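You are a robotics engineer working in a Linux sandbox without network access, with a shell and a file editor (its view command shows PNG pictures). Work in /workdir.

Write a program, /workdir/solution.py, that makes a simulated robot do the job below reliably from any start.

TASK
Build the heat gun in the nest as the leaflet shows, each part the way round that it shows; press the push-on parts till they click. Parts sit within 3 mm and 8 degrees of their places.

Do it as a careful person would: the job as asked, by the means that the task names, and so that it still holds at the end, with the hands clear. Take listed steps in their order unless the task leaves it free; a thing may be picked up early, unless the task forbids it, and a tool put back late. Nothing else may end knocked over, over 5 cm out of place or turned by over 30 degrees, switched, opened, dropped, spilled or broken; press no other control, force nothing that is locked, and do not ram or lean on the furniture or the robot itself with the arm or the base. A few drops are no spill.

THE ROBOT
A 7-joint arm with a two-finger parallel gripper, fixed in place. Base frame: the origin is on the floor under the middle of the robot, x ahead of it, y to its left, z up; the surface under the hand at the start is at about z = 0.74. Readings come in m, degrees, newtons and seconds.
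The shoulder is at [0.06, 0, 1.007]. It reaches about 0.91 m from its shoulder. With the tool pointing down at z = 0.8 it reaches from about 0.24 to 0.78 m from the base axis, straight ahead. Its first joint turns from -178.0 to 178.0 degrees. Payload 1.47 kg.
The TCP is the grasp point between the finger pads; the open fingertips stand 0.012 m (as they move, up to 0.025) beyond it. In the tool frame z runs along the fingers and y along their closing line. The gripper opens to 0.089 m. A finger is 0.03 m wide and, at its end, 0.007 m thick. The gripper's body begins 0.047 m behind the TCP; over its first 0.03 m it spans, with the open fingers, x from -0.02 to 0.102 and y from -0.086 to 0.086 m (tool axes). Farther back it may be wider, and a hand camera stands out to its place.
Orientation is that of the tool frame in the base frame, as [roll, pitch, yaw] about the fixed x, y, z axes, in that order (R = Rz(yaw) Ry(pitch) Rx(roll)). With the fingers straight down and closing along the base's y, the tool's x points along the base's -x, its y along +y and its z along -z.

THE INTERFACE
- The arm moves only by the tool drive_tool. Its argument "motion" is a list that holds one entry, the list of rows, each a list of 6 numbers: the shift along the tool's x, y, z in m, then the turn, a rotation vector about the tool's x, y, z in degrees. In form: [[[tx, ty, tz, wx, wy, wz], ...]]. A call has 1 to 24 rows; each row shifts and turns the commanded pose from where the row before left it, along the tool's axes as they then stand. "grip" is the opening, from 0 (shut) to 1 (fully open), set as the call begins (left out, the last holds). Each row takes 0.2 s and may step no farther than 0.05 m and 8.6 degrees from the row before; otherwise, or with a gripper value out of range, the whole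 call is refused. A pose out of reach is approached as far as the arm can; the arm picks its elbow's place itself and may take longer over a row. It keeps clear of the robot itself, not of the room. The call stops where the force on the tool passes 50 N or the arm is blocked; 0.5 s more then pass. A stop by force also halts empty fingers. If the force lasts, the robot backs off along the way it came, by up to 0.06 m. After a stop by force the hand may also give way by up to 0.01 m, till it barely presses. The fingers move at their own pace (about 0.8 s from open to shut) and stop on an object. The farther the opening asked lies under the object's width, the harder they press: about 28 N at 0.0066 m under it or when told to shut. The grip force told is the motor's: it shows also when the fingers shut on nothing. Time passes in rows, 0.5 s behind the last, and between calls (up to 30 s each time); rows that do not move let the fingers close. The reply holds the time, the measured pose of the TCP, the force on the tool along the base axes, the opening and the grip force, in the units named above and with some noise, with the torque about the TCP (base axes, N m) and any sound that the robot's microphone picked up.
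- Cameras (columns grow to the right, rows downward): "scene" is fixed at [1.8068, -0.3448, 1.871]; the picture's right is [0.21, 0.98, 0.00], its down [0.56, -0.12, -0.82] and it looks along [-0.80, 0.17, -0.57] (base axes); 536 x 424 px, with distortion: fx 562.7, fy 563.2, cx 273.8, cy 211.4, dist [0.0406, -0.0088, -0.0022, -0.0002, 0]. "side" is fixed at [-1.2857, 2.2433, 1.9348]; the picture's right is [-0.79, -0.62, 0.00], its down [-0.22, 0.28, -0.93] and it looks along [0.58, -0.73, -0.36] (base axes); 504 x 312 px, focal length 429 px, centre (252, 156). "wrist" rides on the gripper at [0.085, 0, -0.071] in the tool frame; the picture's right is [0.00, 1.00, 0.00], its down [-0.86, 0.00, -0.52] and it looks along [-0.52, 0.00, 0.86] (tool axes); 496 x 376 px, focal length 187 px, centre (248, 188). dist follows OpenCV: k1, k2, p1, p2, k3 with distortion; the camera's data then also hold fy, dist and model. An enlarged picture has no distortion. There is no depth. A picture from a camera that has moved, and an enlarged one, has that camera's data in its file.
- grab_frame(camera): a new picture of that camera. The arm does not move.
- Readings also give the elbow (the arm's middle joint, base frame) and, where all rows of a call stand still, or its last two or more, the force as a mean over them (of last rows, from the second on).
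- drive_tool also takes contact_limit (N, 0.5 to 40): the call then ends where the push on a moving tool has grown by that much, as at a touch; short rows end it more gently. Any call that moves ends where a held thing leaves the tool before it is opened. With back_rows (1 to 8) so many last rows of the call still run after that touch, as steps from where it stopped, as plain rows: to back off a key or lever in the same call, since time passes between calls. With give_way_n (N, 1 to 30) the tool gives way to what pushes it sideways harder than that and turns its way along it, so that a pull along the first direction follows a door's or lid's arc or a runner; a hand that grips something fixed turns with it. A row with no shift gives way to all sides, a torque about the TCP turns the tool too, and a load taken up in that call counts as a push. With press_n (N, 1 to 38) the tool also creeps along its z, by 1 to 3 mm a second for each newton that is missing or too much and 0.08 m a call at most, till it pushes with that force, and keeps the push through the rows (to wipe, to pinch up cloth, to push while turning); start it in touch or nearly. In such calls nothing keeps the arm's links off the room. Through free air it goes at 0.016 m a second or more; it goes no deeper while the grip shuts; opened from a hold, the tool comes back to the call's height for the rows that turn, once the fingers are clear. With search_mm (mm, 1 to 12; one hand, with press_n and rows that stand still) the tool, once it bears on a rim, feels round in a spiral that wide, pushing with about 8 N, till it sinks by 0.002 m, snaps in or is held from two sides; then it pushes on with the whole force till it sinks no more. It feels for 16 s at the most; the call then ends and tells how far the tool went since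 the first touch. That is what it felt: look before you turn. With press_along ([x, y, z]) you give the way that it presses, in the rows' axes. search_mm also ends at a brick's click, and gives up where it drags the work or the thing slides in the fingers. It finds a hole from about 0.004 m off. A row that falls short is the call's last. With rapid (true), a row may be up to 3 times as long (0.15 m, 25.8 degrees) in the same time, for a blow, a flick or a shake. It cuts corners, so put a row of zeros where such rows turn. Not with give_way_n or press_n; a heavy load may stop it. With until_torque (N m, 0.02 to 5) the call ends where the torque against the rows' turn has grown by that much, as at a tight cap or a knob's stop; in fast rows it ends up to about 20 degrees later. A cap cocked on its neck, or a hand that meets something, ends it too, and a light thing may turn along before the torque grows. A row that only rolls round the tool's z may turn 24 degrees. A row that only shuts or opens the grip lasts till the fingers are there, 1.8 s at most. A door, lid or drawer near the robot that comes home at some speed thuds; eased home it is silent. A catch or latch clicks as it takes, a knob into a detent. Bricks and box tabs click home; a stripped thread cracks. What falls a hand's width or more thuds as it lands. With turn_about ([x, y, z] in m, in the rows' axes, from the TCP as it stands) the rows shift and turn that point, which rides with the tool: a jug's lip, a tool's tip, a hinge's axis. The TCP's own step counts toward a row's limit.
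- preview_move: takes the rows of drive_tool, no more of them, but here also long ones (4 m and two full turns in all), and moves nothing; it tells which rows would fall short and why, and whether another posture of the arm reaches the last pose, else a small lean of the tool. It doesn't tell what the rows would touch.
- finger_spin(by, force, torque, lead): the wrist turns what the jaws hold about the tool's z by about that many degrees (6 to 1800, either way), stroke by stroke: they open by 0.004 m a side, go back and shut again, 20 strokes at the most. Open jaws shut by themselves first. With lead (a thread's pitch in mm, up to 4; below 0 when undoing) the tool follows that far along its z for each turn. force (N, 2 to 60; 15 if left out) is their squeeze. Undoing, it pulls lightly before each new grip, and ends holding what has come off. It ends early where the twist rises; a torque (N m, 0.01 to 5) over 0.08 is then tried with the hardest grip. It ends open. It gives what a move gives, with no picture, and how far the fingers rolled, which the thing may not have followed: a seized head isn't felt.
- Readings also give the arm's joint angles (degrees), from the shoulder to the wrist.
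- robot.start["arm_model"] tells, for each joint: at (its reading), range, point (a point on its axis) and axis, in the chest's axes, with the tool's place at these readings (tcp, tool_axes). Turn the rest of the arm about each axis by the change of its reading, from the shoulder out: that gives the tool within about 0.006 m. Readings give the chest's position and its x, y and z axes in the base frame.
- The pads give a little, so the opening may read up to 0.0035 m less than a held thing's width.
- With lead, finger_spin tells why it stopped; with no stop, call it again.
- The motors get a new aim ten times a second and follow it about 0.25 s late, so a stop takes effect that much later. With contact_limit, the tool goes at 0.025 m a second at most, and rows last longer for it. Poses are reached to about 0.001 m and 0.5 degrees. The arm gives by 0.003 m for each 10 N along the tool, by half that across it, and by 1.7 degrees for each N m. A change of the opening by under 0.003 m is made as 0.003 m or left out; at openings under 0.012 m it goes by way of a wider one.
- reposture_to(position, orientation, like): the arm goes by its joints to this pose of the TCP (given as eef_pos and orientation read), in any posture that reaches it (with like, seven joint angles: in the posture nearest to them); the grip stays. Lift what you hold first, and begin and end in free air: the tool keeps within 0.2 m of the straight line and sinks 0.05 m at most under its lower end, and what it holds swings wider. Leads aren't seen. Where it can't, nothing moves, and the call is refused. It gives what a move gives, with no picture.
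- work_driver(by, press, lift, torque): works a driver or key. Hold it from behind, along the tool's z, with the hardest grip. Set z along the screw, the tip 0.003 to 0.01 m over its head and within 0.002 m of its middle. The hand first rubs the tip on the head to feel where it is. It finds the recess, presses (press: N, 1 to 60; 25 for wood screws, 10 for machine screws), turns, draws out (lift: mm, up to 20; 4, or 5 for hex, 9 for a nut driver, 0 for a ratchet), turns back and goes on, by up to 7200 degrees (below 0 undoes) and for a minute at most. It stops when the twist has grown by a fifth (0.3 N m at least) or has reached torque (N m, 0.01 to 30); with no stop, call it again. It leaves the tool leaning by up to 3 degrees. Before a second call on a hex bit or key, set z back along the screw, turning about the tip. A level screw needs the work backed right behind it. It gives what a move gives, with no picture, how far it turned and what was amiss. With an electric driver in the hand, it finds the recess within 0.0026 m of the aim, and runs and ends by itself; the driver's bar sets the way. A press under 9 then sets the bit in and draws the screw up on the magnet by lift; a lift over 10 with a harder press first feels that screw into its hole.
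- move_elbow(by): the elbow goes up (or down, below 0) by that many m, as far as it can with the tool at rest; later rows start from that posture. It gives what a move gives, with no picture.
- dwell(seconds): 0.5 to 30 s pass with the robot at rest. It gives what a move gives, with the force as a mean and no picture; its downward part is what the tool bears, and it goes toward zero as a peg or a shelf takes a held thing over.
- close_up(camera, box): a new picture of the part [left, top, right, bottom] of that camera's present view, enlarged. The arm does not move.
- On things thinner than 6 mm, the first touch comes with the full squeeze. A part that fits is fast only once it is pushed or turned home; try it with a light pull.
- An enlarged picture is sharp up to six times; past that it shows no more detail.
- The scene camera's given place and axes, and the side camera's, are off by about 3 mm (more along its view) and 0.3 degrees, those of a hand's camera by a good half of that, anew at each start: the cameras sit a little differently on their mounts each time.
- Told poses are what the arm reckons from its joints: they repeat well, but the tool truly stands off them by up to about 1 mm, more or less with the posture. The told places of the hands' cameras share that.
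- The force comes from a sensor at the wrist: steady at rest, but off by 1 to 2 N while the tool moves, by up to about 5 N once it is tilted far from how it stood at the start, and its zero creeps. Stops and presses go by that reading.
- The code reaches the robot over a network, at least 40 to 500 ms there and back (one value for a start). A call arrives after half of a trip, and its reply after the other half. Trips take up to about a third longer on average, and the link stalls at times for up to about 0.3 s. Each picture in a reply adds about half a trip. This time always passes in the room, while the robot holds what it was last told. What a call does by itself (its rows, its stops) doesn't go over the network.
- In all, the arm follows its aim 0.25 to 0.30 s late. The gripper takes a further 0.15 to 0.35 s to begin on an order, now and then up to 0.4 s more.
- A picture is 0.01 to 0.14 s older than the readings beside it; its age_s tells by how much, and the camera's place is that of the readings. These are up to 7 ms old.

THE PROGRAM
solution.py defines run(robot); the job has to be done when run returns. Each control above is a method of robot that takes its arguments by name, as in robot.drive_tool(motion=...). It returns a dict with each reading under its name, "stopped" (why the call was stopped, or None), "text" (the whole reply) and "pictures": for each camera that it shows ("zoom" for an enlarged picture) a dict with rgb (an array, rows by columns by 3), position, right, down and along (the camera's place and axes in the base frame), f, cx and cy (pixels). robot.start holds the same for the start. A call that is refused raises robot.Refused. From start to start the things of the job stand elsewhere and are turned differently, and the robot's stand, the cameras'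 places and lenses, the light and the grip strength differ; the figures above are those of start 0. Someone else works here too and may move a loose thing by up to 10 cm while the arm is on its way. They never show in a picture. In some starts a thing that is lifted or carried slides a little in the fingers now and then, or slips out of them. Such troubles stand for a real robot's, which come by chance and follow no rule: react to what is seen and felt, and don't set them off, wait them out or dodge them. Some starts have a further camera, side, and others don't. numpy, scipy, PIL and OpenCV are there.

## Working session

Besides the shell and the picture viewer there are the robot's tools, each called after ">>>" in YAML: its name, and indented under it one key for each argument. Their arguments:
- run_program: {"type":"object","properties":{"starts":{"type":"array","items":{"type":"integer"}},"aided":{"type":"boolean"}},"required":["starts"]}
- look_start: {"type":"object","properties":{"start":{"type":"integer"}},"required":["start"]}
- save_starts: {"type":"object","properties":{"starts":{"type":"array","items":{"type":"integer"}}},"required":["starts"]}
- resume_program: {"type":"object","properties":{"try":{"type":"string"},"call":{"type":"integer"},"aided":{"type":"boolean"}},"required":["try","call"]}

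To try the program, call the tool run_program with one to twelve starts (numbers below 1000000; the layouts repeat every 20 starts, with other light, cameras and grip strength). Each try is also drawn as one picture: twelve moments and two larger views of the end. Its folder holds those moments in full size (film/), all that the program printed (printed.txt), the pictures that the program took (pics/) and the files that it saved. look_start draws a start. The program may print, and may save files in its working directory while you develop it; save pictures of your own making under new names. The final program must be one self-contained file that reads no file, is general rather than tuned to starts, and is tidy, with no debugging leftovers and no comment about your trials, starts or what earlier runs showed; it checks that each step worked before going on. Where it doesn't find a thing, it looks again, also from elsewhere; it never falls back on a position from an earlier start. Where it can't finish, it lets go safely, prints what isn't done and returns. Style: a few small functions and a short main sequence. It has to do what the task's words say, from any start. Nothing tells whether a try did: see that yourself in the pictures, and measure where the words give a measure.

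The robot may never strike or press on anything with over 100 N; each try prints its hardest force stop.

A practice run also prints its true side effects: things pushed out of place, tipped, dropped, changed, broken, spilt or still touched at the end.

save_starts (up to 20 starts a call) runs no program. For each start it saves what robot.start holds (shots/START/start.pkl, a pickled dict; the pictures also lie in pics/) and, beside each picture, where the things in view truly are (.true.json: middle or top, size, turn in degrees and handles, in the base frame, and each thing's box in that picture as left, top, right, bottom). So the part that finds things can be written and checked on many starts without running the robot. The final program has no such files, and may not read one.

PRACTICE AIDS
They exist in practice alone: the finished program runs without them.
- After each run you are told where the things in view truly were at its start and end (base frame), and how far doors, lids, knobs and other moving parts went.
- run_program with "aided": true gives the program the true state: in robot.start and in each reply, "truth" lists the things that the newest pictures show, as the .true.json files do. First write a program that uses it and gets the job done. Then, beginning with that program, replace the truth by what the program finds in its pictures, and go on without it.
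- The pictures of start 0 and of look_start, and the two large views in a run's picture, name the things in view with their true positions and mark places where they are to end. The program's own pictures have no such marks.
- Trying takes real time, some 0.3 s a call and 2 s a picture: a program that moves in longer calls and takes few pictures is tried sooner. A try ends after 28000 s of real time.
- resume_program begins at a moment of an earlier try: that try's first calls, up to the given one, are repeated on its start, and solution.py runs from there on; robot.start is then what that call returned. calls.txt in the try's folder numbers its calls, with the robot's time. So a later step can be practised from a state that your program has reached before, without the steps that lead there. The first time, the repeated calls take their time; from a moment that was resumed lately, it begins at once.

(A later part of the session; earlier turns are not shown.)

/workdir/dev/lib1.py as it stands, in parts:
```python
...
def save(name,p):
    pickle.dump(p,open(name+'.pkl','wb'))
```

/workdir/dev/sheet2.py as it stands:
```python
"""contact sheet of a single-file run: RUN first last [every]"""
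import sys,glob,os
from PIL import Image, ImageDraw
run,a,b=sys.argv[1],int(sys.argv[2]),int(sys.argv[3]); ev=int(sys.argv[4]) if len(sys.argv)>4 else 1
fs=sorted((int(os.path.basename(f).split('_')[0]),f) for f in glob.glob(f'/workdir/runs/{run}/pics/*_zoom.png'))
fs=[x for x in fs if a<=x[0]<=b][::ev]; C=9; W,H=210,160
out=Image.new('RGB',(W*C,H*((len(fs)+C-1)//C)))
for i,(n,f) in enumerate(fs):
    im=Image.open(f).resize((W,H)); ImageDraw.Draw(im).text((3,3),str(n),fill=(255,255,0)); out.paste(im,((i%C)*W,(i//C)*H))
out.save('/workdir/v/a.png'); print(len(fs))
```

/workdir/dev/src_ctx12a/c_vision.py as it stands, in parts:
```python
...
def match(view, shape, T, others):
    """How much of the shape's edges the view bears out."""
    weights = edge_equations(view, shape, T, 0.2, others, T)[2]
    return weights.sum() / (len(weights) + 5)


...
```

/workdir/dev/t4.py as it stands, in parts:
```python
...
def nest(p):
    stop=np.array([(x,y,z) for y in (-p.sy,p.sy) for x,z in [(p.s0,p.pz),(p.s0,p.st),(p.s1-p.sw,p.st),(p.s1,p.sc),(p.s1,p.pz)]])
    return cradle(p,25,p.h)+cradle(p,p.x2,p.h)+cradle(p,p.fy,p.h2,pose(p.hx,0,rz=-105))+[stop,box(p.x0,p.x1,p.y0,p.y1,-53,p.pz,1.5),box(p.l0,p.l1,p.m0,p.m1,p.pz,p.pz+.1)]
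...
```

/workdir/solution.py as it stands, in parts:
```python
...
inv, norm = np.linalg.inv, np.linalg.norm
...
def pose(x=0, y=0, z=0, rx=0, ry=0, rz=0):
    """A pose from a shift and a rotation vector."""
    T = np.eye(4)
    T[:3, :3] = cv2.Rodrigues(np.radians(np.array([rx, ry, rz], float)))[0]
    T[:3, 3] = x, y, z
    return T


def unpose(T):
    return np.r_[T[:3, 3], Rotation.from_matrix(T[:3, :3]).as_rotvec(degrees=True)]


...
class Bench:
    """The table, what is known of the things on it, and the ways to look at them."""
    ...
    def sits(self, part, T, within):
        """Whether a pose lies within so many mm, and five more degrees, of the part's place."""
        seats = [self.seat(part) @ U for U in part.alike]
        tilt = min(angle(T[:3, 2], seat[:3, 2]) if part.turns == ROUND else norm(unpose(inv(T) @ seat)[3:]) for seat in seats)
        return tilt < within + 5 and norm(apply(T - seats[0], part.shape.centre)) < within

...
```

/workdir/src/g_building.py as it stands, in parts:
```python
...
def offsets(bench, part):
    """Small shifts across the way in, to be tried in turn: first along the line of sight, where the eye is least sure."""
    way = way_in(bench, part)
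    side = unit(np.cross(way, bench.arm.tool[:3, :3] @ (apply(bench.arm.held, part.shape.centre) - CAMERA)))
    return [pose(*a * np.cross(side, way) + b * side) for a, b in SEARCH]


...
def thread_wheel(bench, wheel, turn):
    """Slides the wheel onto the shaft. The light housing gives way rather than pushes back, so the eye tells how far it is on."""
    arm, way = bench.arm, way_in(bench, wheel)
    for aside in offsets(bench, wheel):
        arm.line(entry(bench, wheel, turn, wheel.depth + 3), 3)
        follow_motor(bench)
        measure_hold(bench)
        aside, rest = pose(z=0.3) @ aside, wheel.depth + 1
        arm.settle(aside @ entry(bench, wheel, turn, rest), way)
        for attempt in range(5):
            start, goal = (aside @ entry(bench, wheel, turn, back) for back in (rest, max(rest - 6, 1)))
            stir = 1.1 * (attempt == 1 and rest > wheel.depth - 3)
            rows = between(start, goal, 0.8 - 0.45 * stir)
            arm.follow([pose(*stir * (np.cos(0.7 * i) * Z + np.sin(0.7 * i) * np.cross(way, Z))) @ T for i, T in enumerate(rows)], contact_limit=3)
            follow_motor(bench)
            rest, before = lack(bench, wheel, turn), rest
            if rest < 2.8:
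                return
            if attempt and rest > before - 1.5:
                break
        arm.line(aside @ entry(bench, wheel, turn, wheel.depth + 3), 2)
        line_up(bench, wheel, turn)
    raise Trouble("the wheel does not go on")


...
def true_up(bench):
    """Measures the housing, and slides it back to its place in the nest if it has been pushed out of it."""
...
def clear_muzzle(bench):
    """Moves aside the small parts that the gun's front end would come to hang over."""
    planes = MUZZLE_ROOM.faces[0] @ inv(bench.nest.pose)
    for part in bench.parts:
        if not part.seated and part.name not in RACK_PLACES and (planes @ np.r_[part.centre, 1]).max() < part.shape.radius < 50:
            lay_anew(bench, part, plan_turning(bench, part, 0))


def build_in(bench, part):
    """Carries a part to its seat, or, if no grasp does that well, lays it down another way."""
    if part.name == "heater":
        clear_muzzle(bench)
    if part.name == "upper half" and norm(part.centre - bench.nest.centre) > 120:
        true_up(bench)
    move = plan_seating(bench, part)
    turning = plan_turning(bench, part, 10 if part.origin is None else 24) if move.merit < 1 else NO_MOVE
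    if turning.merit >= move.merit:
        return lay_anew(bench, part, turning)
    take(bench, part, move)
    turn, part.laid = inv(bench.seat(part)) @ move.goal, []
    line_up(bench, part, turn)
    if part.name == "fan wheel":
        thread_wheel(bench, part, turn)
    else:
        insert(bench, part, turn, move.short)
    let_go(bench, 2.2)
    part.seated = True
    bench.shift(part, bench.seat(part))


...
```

View /workdir/v/b.png

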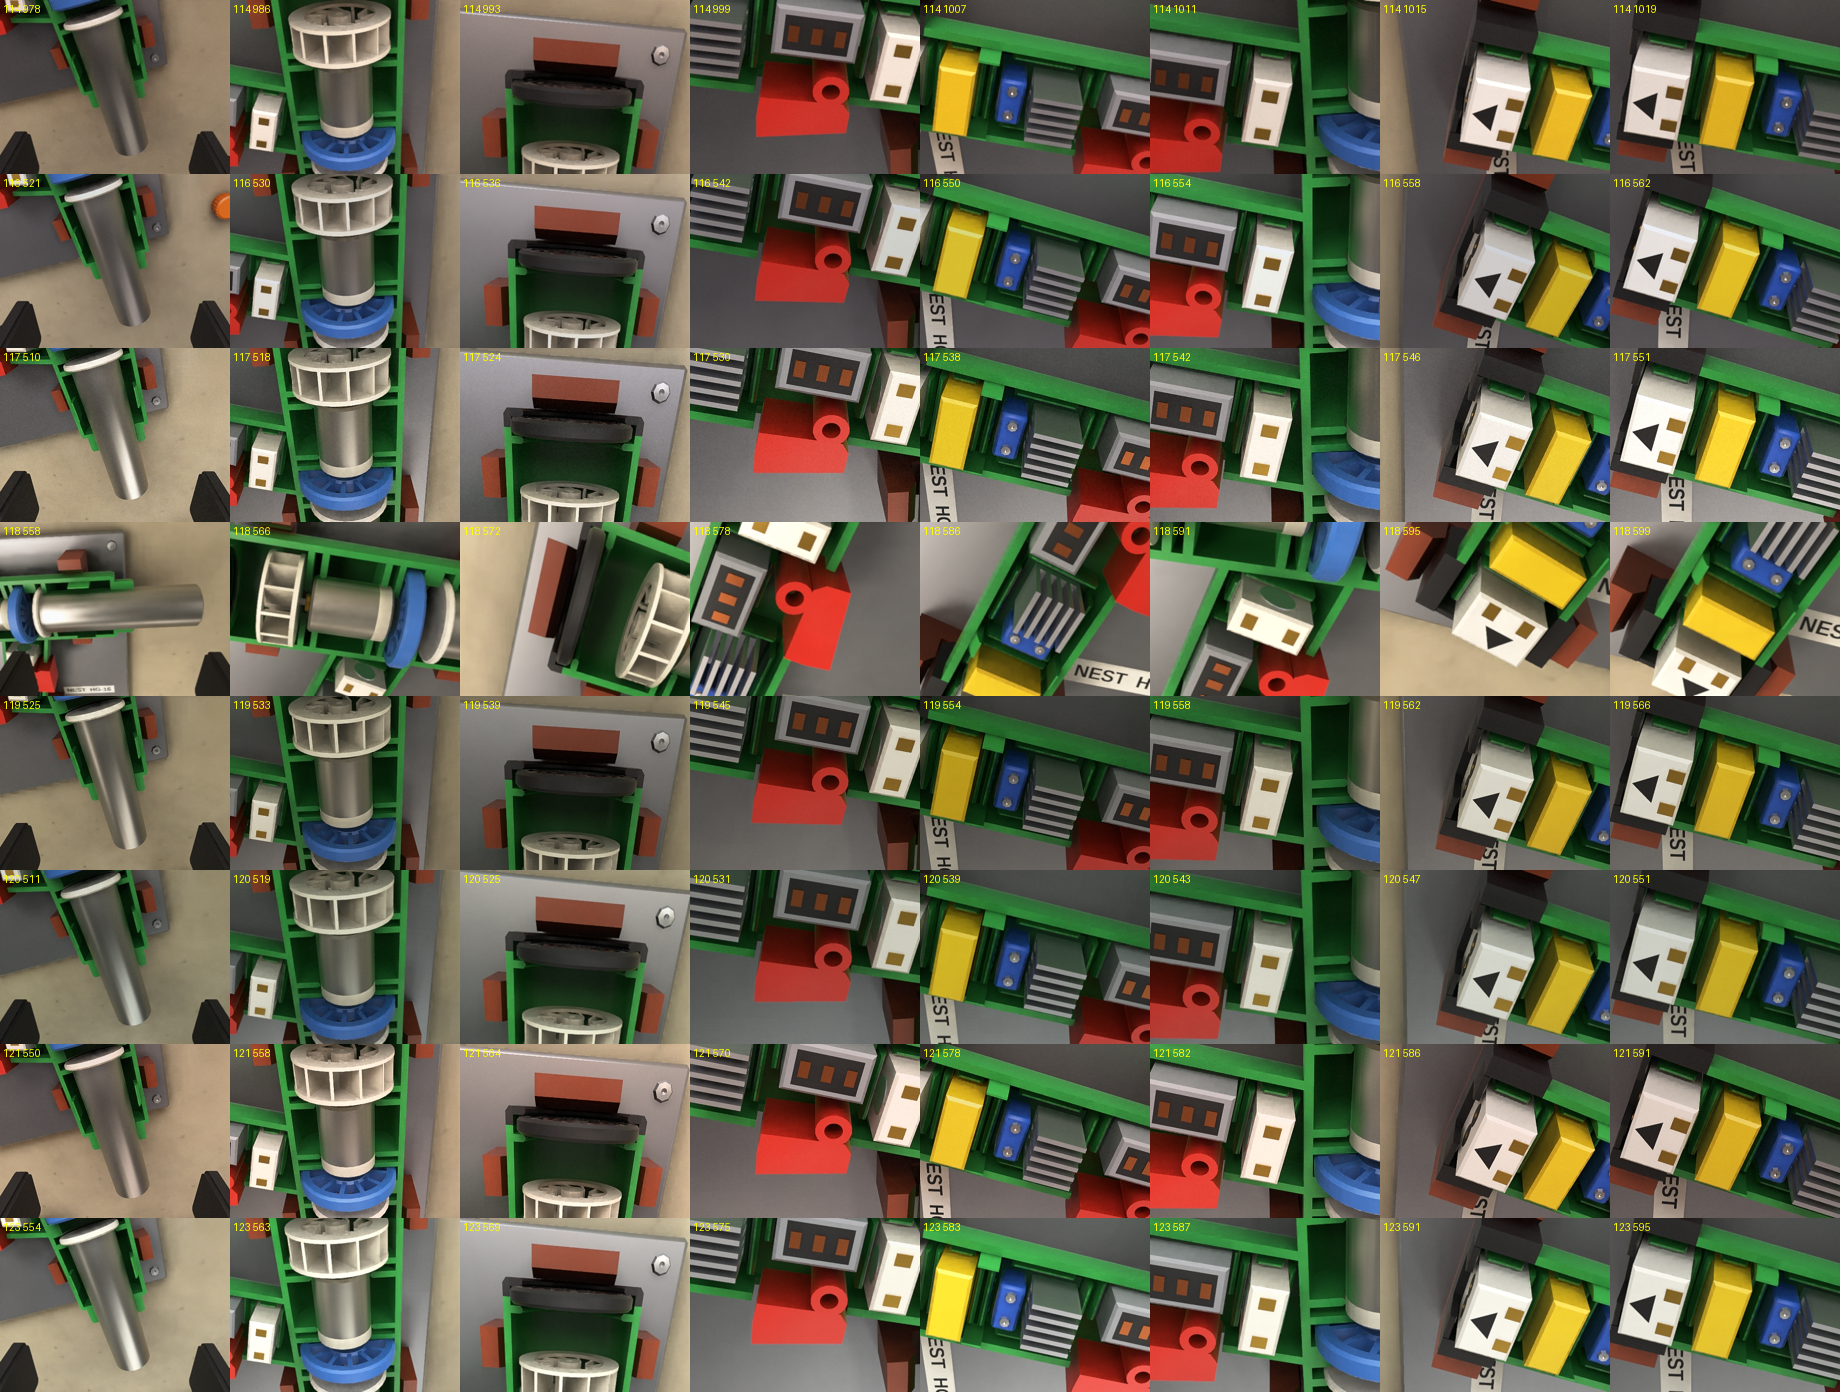

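View /workdir/v/a.png

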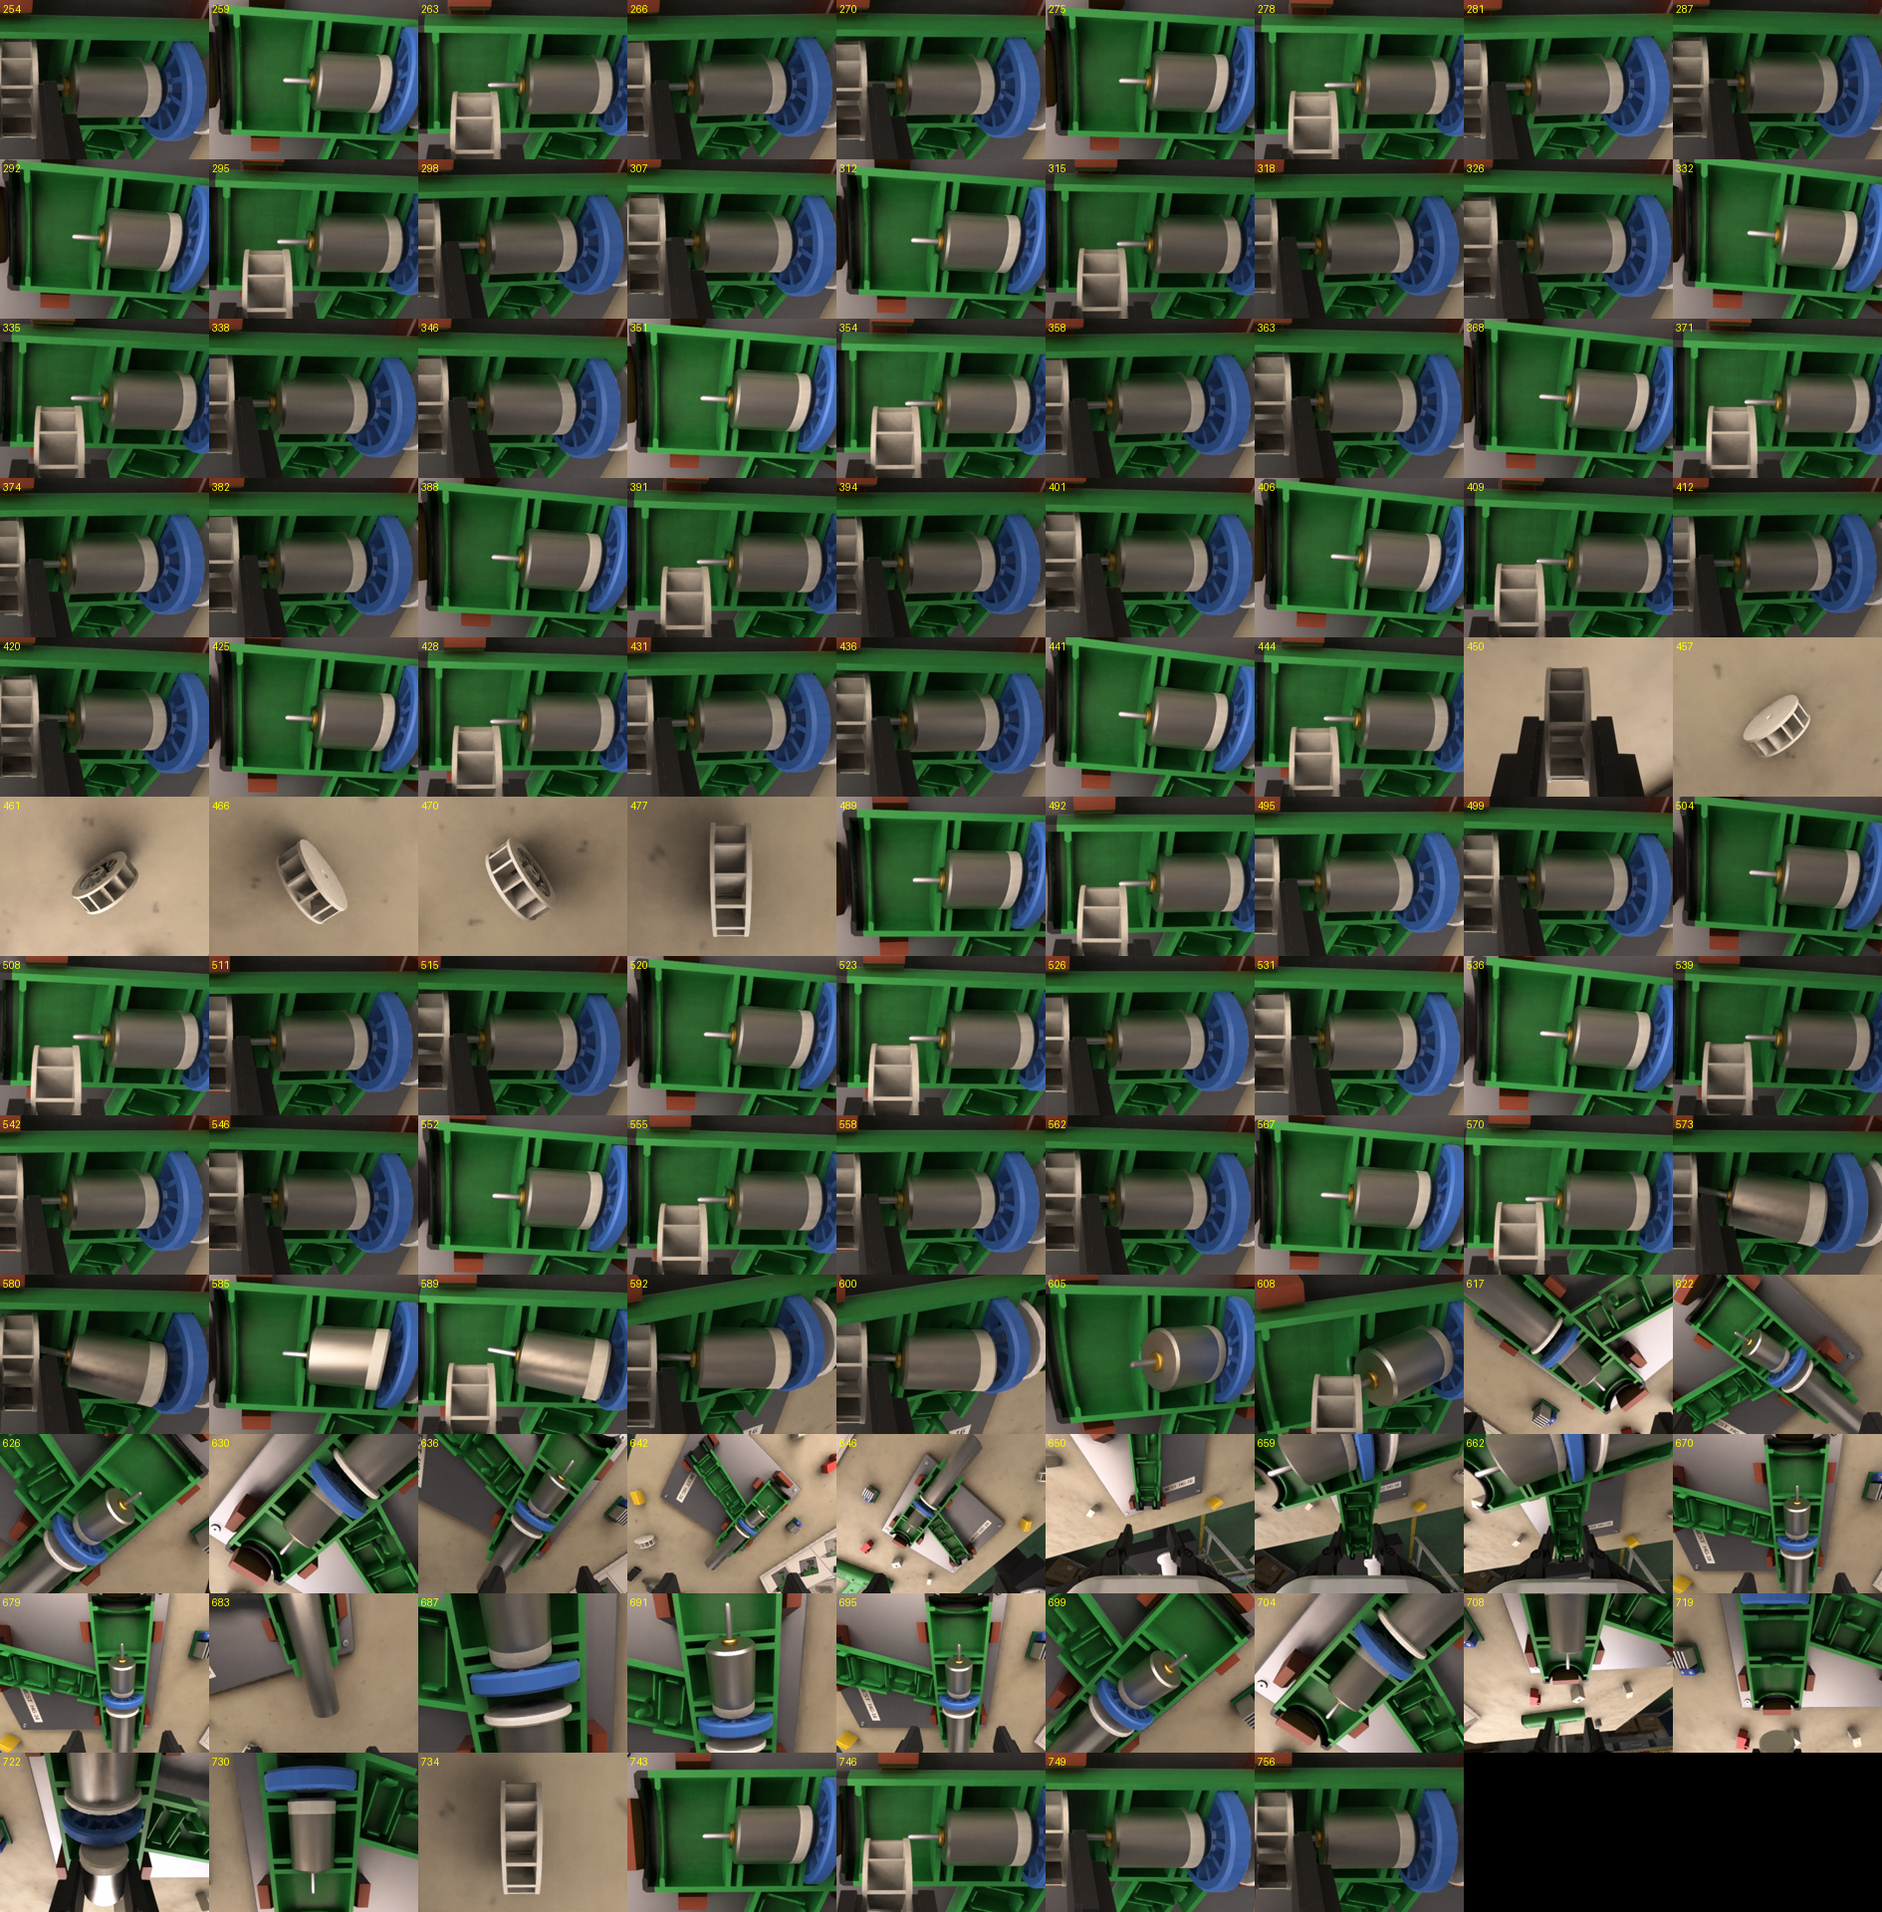

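View /workdir/runs/059_start123/film.png

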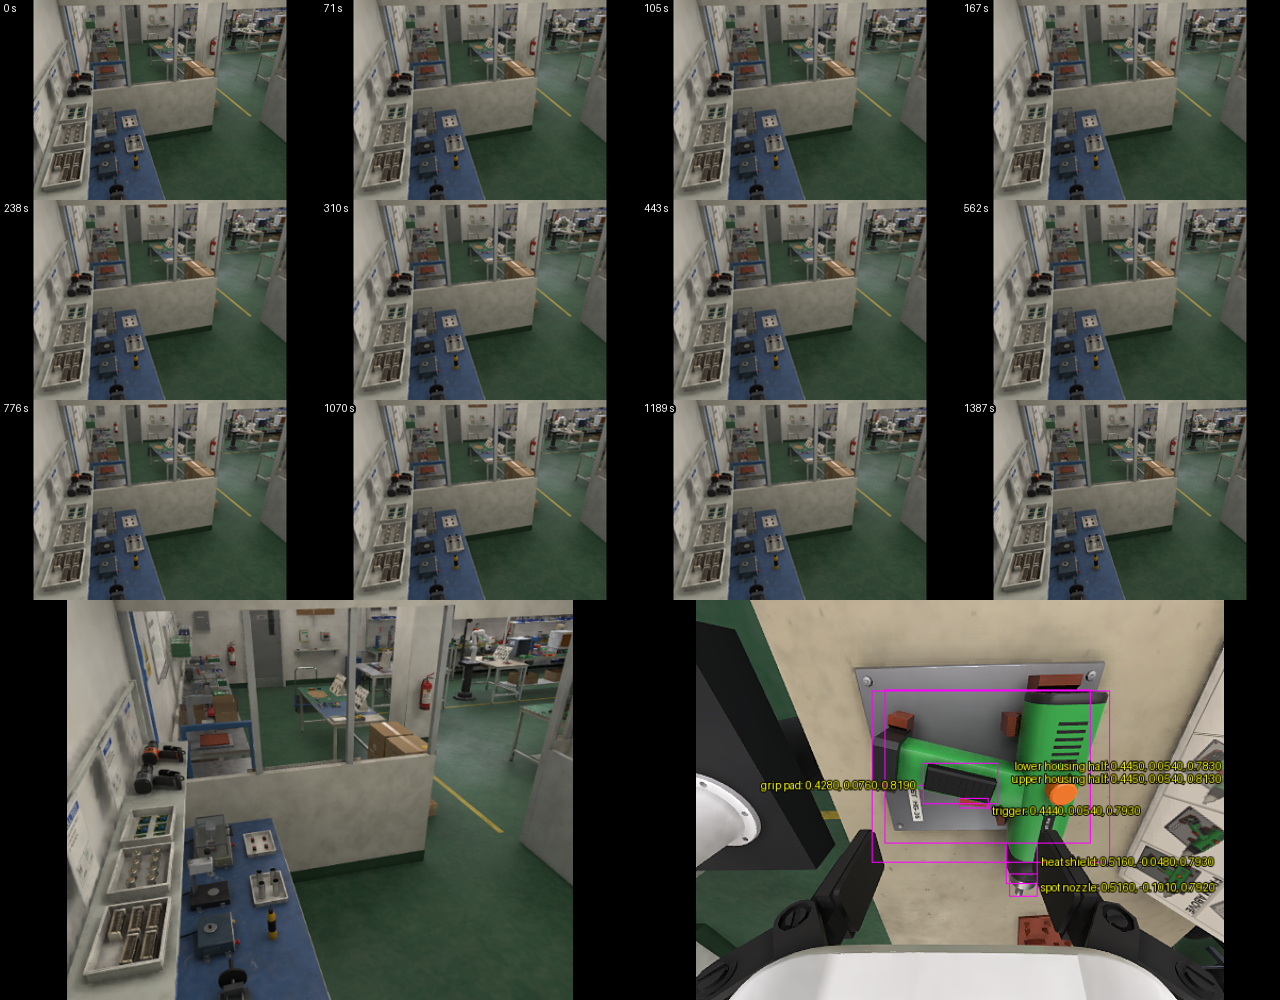

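```bash
cd /workdir; python - <<'EOF'
import glob,os
from PIL import Image, ImageDraw
def zs(run): return sorted((int(os.path.basename(f).split('_')[0]),f) for f in glob.glob(f'runs/{run}/pics/*_zoom.png'))
out=Image.new('RGB',(496*4,376*3))
ims=[zs(r)[-3] for r in ('059_start123','059_start120','059_start121','059_start119')]
z=[x for x in zs('059_start114') if 232<=x[0]<=262]
print([n for n,_ in z])
ims+=z[:8]
for i,(n,f) in enumerate(ims):
    im=Image.open(f).resize((496,376)); ImageDraw.Draw(im).text((3,3),f.split('/')[1]+' '+str(n),fill=(255,255,0)); out.paste(im,((i%4)*496,(i//4)*376))
out.save('v/a.png')
EOF
grep -n "class View" -A32 src/c_vision.py; grep -n "^def locate" -A14 src/c_vision.py; grep -n "^def fit(" -A6 src/c_vision.py; grep -n "knob\|fan wheel\|\"motor\"" src/b_models.py; ls runs/049_start93/pics | tail -3
```

```text
[232, 240, 241, 243, 244, 246, 247, 254, 256, 259, 260]
26:class View:
27-    """A wrist picture with its camera's pose, its edges, and the shapes and poses of the fingers and their load."""
28-
29-    def __init__(self, picture, mount, wood, fingers, *load):
30-        self.rgb, self.wood, self.fingers, self.load = picture["rgb"], wood, fingers, load
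31-        self.f, self.centre = picture["f"], np.array([picture["cx"], picture["cy"]]) - 0.5
32-        self.camera = camera_pose(picture) @ mount
33-        gx, _, level = self.shading()
34-        self.grain = float(np.median(norm((gx / level)[::4, ::4], axis=2))) + 0.001
35-
36-    @lru_cache(maxsize=8)
37-    def shading(self):
38-        """The picture's slopes to the right and downward, and its local brightness. These are large, so few are kept."""
39-        image = cv2.GaussianBlur(self.rgb.astype(np.float32), (0, 0), 1.0)
40-        gx, gy = (cv2.Sobel(image, cv2.CV_32F, i, 1 - i, scale=1 / 8) for i in (1, 0))
41-        return gx, gy, cv2.GaussianBlur(image, (0, 0), 2.0) + 25
42-
43-    @property
44-    def eye(self):
45-        return self.camera[:3, 3]
46-
47-    @property
48-    def projection(self):
49-        return np.c_[self.f * np.eye(3, 2), np.r_[self.centre, 1]] @ inv(self.camera)[:3]
50-
51-    def project(self, points):
52-        q = apply(inv(self.camera), points)
53-        return self.f * q[..., :2] / np.maximum(q[..., 2:], 1) + self.centre
54-
55-    def inside(self, uv, margin=3):
56-        return ((uv > margin) & (uv < np.array(self.rgb.shape[1::-1]) - margin)).all(-1)
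57-
58-    def tint(self, colour):
161:def locate(shape, T, views, slack, loose, others, axes):
162-    """Like fit, but also tries poses within the `loose` slack. The farther off one lies, the better it has to suit the views."""
163-    def merit(U, score):
164-        return score - 0.06 * norm(unpose(inv(frame) @ U @ inv(T) @ frame) / loose)
165-
166-    frame, wide = pose(*apply(T, shape.centre), *unpose(axes)[3:]), np.eye(3)[np.array(loose[:3]) > 1.5]
167-    U, score = fit(shape, T, views, slack, 1.5, others, axes)
168-    best = merit(U, score) + 0.025, U, score
169-    for reach, shift in (2.5, 0 * X), (6, 0 * X), *[(1.5, shift) for shift in (*wide, *-wide)]:
170-        if best[2] < 0.62:
171-            U, score = fit(shape, pose(*axes[:3, :3] @ (0.6 * shift * loose[:3])) @ T, views, loose, reach, others, axes)
172-            best = max(best, (merit(U, score), U, score), key=lambda entry: entry[0])
173-    return best[1:]
174-
175-
145:def fit(shape, T, views, slack=FLAT, reach=2, others=(), axes=np.eye(4)):
146-    """Moves the shape onto the edges in the views, by about `slack` along and about the axes. Gives the pose and a score."""
147-    stiffness, moved = (np.array(slack) + 1e-4) ** -2, np.zeros(6)
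148-    for reach in reaches(reach):
149-        frame = pose(*apply(T, shape.centre), *unpose(axes)[3:])
150-        H, b, weights = np.diag(stiffness), -stiffness * moved, []
151-        for view in views:
185:        Part("motor", "plain", Shape(lathe((13.75, 0), (13.75, 6)), lathe((13.75, 6), (13.75, 36.3), (12.55, 37.5)), lathe((4.5, 37), (4.5, 39.4), (3.9, 40)),
188:        Part("fan wheel", "plain", Shape(lathe((22.5, 0), (22.5, 2)), lathe((22.5, 14.5), (22.5, 16)), *rings(16, 16, 5, 1.9), *rings(0, 1.9),
190:             pose(46.3, ry=-90), [face_hold(16, 8, 22), round_hold(22.2, 0, 16)], [Z, X, -Z], 11.3, ROUND, X, "motor"),
209:        Part("knob", "red", Shape(lathe((11.05, 0), (11.05, 12.7), (9.7, 14)), *rings(0, 3.3)), pose(75.2, z=29.2), [round_hold(11, 0, 13)],
749_zoom.png
751_zoom.json
751_zoom.png
```

View /workdir/v/a.png

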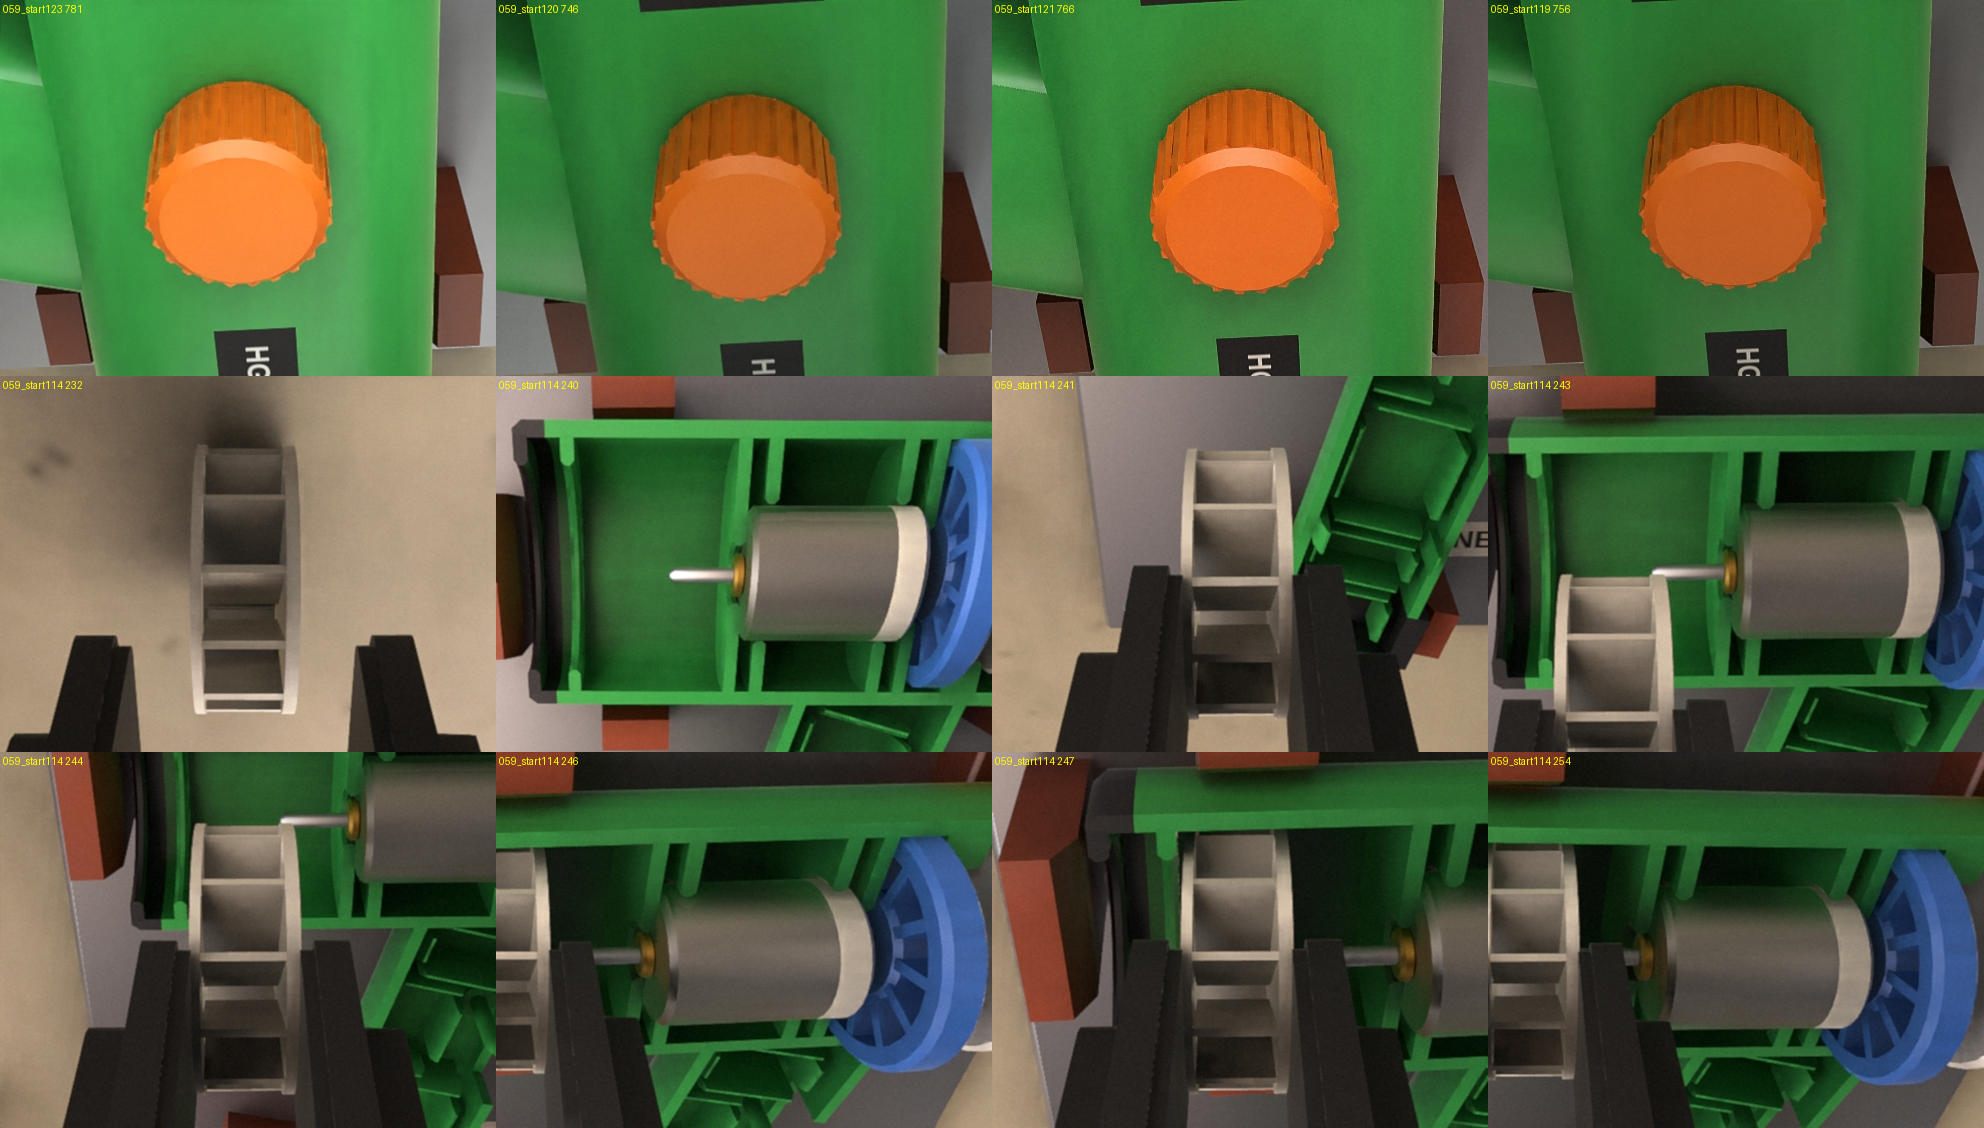

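```bash
cd /workdir; ls runs/*/log.txt | tail -40 | tr '\n' ' '; echo; grep -n -i "thread\|follow_motor" runs/046_start82/log.txt | head -12 | cut -c1-220; cat dev/wrapper.py | head -20
```

```text
runs/041_start50/log.txt runs/041_start53/log.txt runs/042_start17/log.txt runs/042_start3/log.txt runs/043_start68/log.txt runs/043_start69/log.txt runs/043_start70/log.txt runs/043_start71/log.txt runs/043_start72/log.txt runs/043_start73/log.txt runs/043_start77/log.txt runs/043_start79/log.txt runs/044_start60/log.txt runs/044_start61/log.txt runs/044_start62/log.txt runs/044_start74/log.txt runs/044_start75/log.txt runs/044_start76/log.txt runs/044_start78/log.txt runs/044_start99/log.txt runs/045_start63/log.txt runs/045_start64/log.txt runs/045_start65/log.txt runs/045_start66/log.txt runs/045_start67/log.txt runs/045_start74/log.txt runs/045_start80/log.txt runs/045_start81/log.txt runs/046_start63/log.txt runs/046_start67/log.txt runs/046_start80/log.txt runs/046_start82/log.txt runs/046_start83/log.txt runs/046_start84/log.txt runs/046_start85/log.txt runs/046_start86/log.txt runs/047_start82/log.txt runs/047_start84/log.txt runs/048_start85/log.txt runs/048_start86/log.txt 
375:  > thread_wheel fan wheel
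378:   > follow_motor 
392:   > follow_motor 
397:   > follow_motor 
import sys; sys.path.insert(0,'/workdir/dev')
from dbg import *
def run(robot): whole(robot)
```

```bash
cd /workdir; python - <<'EOF'
import glob,re
for f in sorted(glob.glob('runs/03[5-9]*/log.txt')+glob.glob('runs/04[0-8]*/log.txt')):
    L=open(f).read().split('\n'); res=[]
    for i,l in enumerate(L):
        if '> thread_wheel' in l:
            ind=l.index('>'); n=1
            for m in L[i+1:]:
                if re.match(r'\s*>',m):
                    if m.index('>')<=ind: break
                    if '> line_up' in m: n+=1
            res.append(n)
    if res: print(f.split('/')[1][:3]+'_'+f.split('start')[1].split('/')[0],res,end='; ')
EOF
echo; python dev/sheet2.py 058_start111 95 480 2
```

```text
035_0 [1]; 035_4 [1]; 035_6 [1]; 035_7 [1]; 037_10 [1]; 037_11 [1]; 037_12 [1]; 037_13 [1]; 037_8 [1]; 040_29 [1]; 040_32 [1]; 040_34 [1]; 040_35 [1]; 040_36 [1]; 040_38 [1]; 041_50 [1]; 042_17 [1]; 042_3 [1]; 043_68 [2]; 043_69 [1]; 043_70 [1]; 043_71 [2]; 043_72 [1]; 043_73 [1]; 043_77 [1]; 043_79 [2]; 044_60 [1]; 044_61 [1]; 044_62 [1]; 044_75 [1]; 044_76 [2]; 044_78 [1]; 044_99 [1]; 045_64 [1]; 045_65 [1]; 045_66 [1]; 045_67 [1]; 045_74 [1]; 045_80 [3]; 045_81 [2]; 046_63 [1]; 046_67 [1]; 046_80 [2]; 046_82 [1]; 046_83 [1]; 046_84 [1]; 046_85 [1]; 046_86 [1]; 047_82 [3, 1]; 047_84 [1, 1]; 048_85 [1]; 
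76
```

View /workdir/v/a.png

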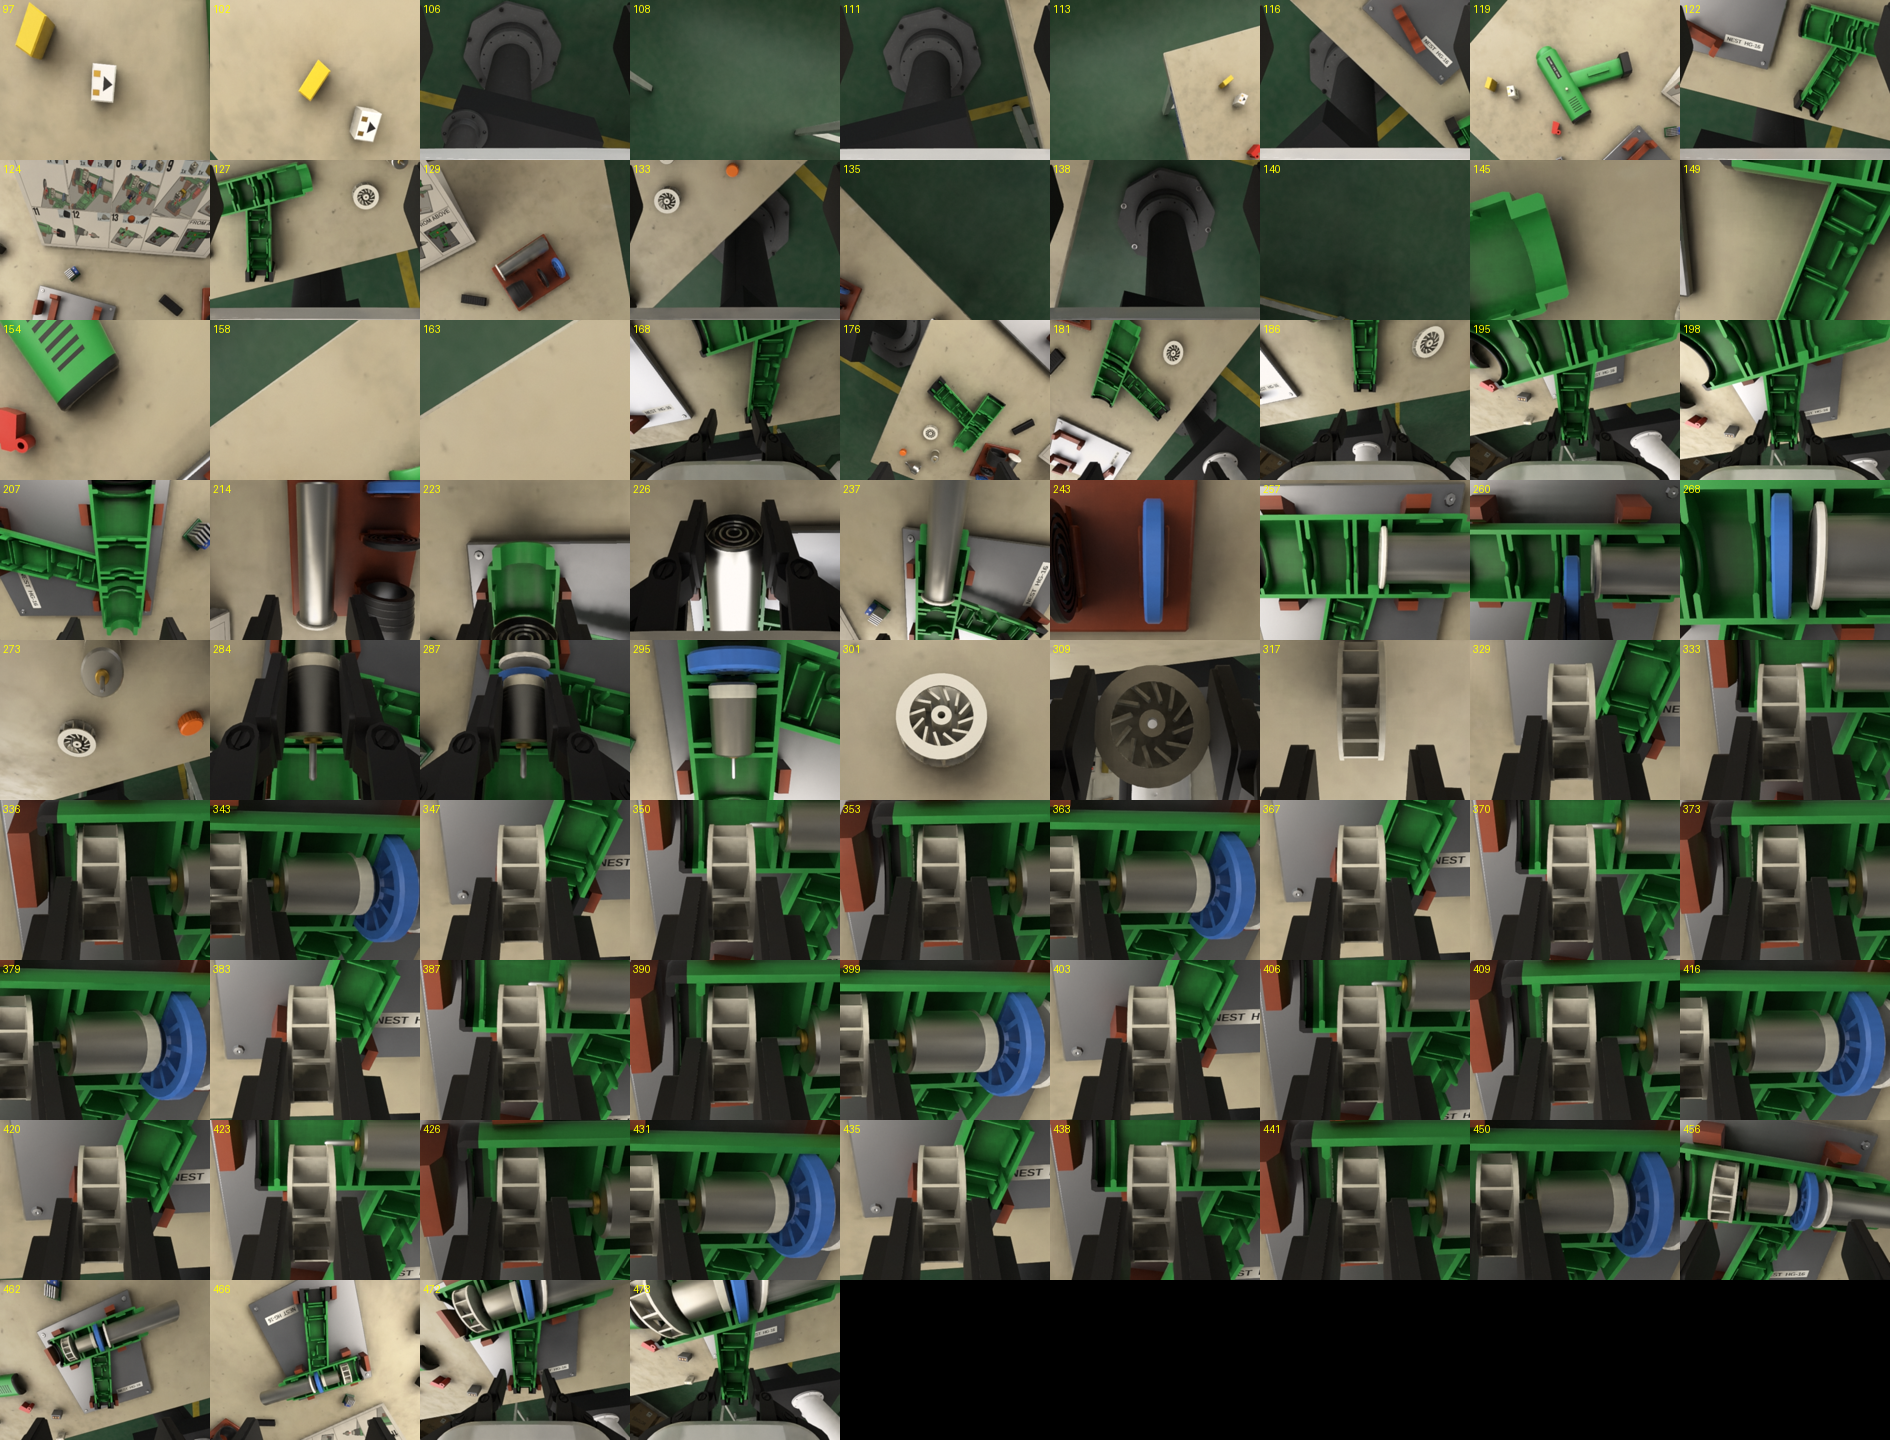

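```bash
cd /workdir; cp -r src dev/src_ctx12b; python - <<'EOF'
p='src/g_building.py'
s=open(p).read()
def sub(old,new):
    global s
    assert s.count(old)==1,old
    s=s.replace(old,new)
sub("    for aside in offsets(bench, wheel):\n","    for aside in offsets(bench, wheel)[:4]:\n")
sub('''def build_in(bench, part):
    """Carries a part to its seat, or, if no grasp does that well, lays it down another way."""
    if part.name == "heater":
        clear_muzzle(bench)
    if part.name == "upper half" and norm(part.centre - bench.nest.centre) > 120:
        true_up(bench)
''','''def make_ready(bench, part):
    """Clears the room that a part needs, or sets the housing straight for it."""
    housing, off_nest = bench.things["lower half"], norm(part.centre - bench.nest.centre) > 120
    if part.name == "heater":
        clear_muzzle(bench)
    elif off_nest and (part.name == "upper half" or part.name == "fan wheel" and not bench.sits(housing, housing.pose, 2)):
        true_up(bench)


def build_in(bench, part):
    """Carries a part to its seat, or, if no grasp does that well, lays it down another way."""
    make_ready(bench, part)
''')
open(p,'w').write(s)
EOF
cat src/*.py > solution.py; python -m py_compile solution.py && cp solution.py dev/final_060.py; diff dev/final_058.py solution.py; python - <<'EOF'
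import importlib.util, pickle, glob, types
import numpy as np
spec=importlib.util.spec_from_file_location('s','/workdir/solution.py'); m=importlib.util.module_from_spec(spec); spec.loader.exec_module(m)
b=m.Bench(types.SimpleNamespace(load=None)); b.nest.pose=m.pose(515,194,793,rz=-90); h=b.things['lower half']; w=b.things['fan wheel']
calls=[]; m.true_up=lambda bench: calls.append(1)
for hp in m.pose(), m.pose(0.8,0.5,rz=0.3), m.pose(4,0,rz=-1), m.pose(8,0,rz=-3):
    for wp in m.pose(400,-100,760), b.nest.pose@m.pose(30):
        h.pose=b.nest.pose@hp; w.pose=wp; calls.clear(); m.make_ready(b,w); print(m.unpose(hp).round(1), np.round(w.centre), calls)
EOF
```

```text
1470c1470
<     for aside in offsets(bench, wheel):
---
>     for aside in offsets(bench, wheel)[:4]:
1590,1591c1590,1592
< def build_in(bench, part):
<     """Carries a part to its seat, or, if no grasp does that well, lays it down another way."""
---
> def make_ready(bench, part):
>     """Clears the room that a part needs, or sets the housing straight for it."""
>     housing, off_nest = bench.things["lower half"], norm(part.centre - bench.nest.centre) > 120
1594c1595
<     if part.name == "upper half" and norm(part.centre - bench.nest.centre) > 120:
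---
>     elif off_nest and (part.name == "upper half" or part.name == "fan wheel" and not bench.sits(housing, housing.pose, 2)):
1595a1597,1601
> 
> 
> def build_in(bench, part):
>     """Carries a part to its seat, or, if no grasp does that well, lays it down another way."""
>     make_ready(bench, part)
[0. 0. 0. 0. 0. 0.] [ 400. -100.  768.] []
[0. 0. 0. 0. 0. 0.] [515. 164. 801.] []
[0.8 0.5 0.  0.  0.  0.3] [ 400. -100.  768.] []
[0.8 0.5 0.  0.  0.  0.3] [515. 164. 801.] []
[ 4.  0.  0.  0.  0. -1.] [ 400. -100.  768.] [1]
[ 4.  0.  0.  0.  0. -1.] [515. 164. 801.] []
[ 8.  0.  0.  0.  0. -3.] [ 400. -100.  768.] [1]
[ 8.  0.  0.  0.  0. -3.] [515. 164. 801.] []
```

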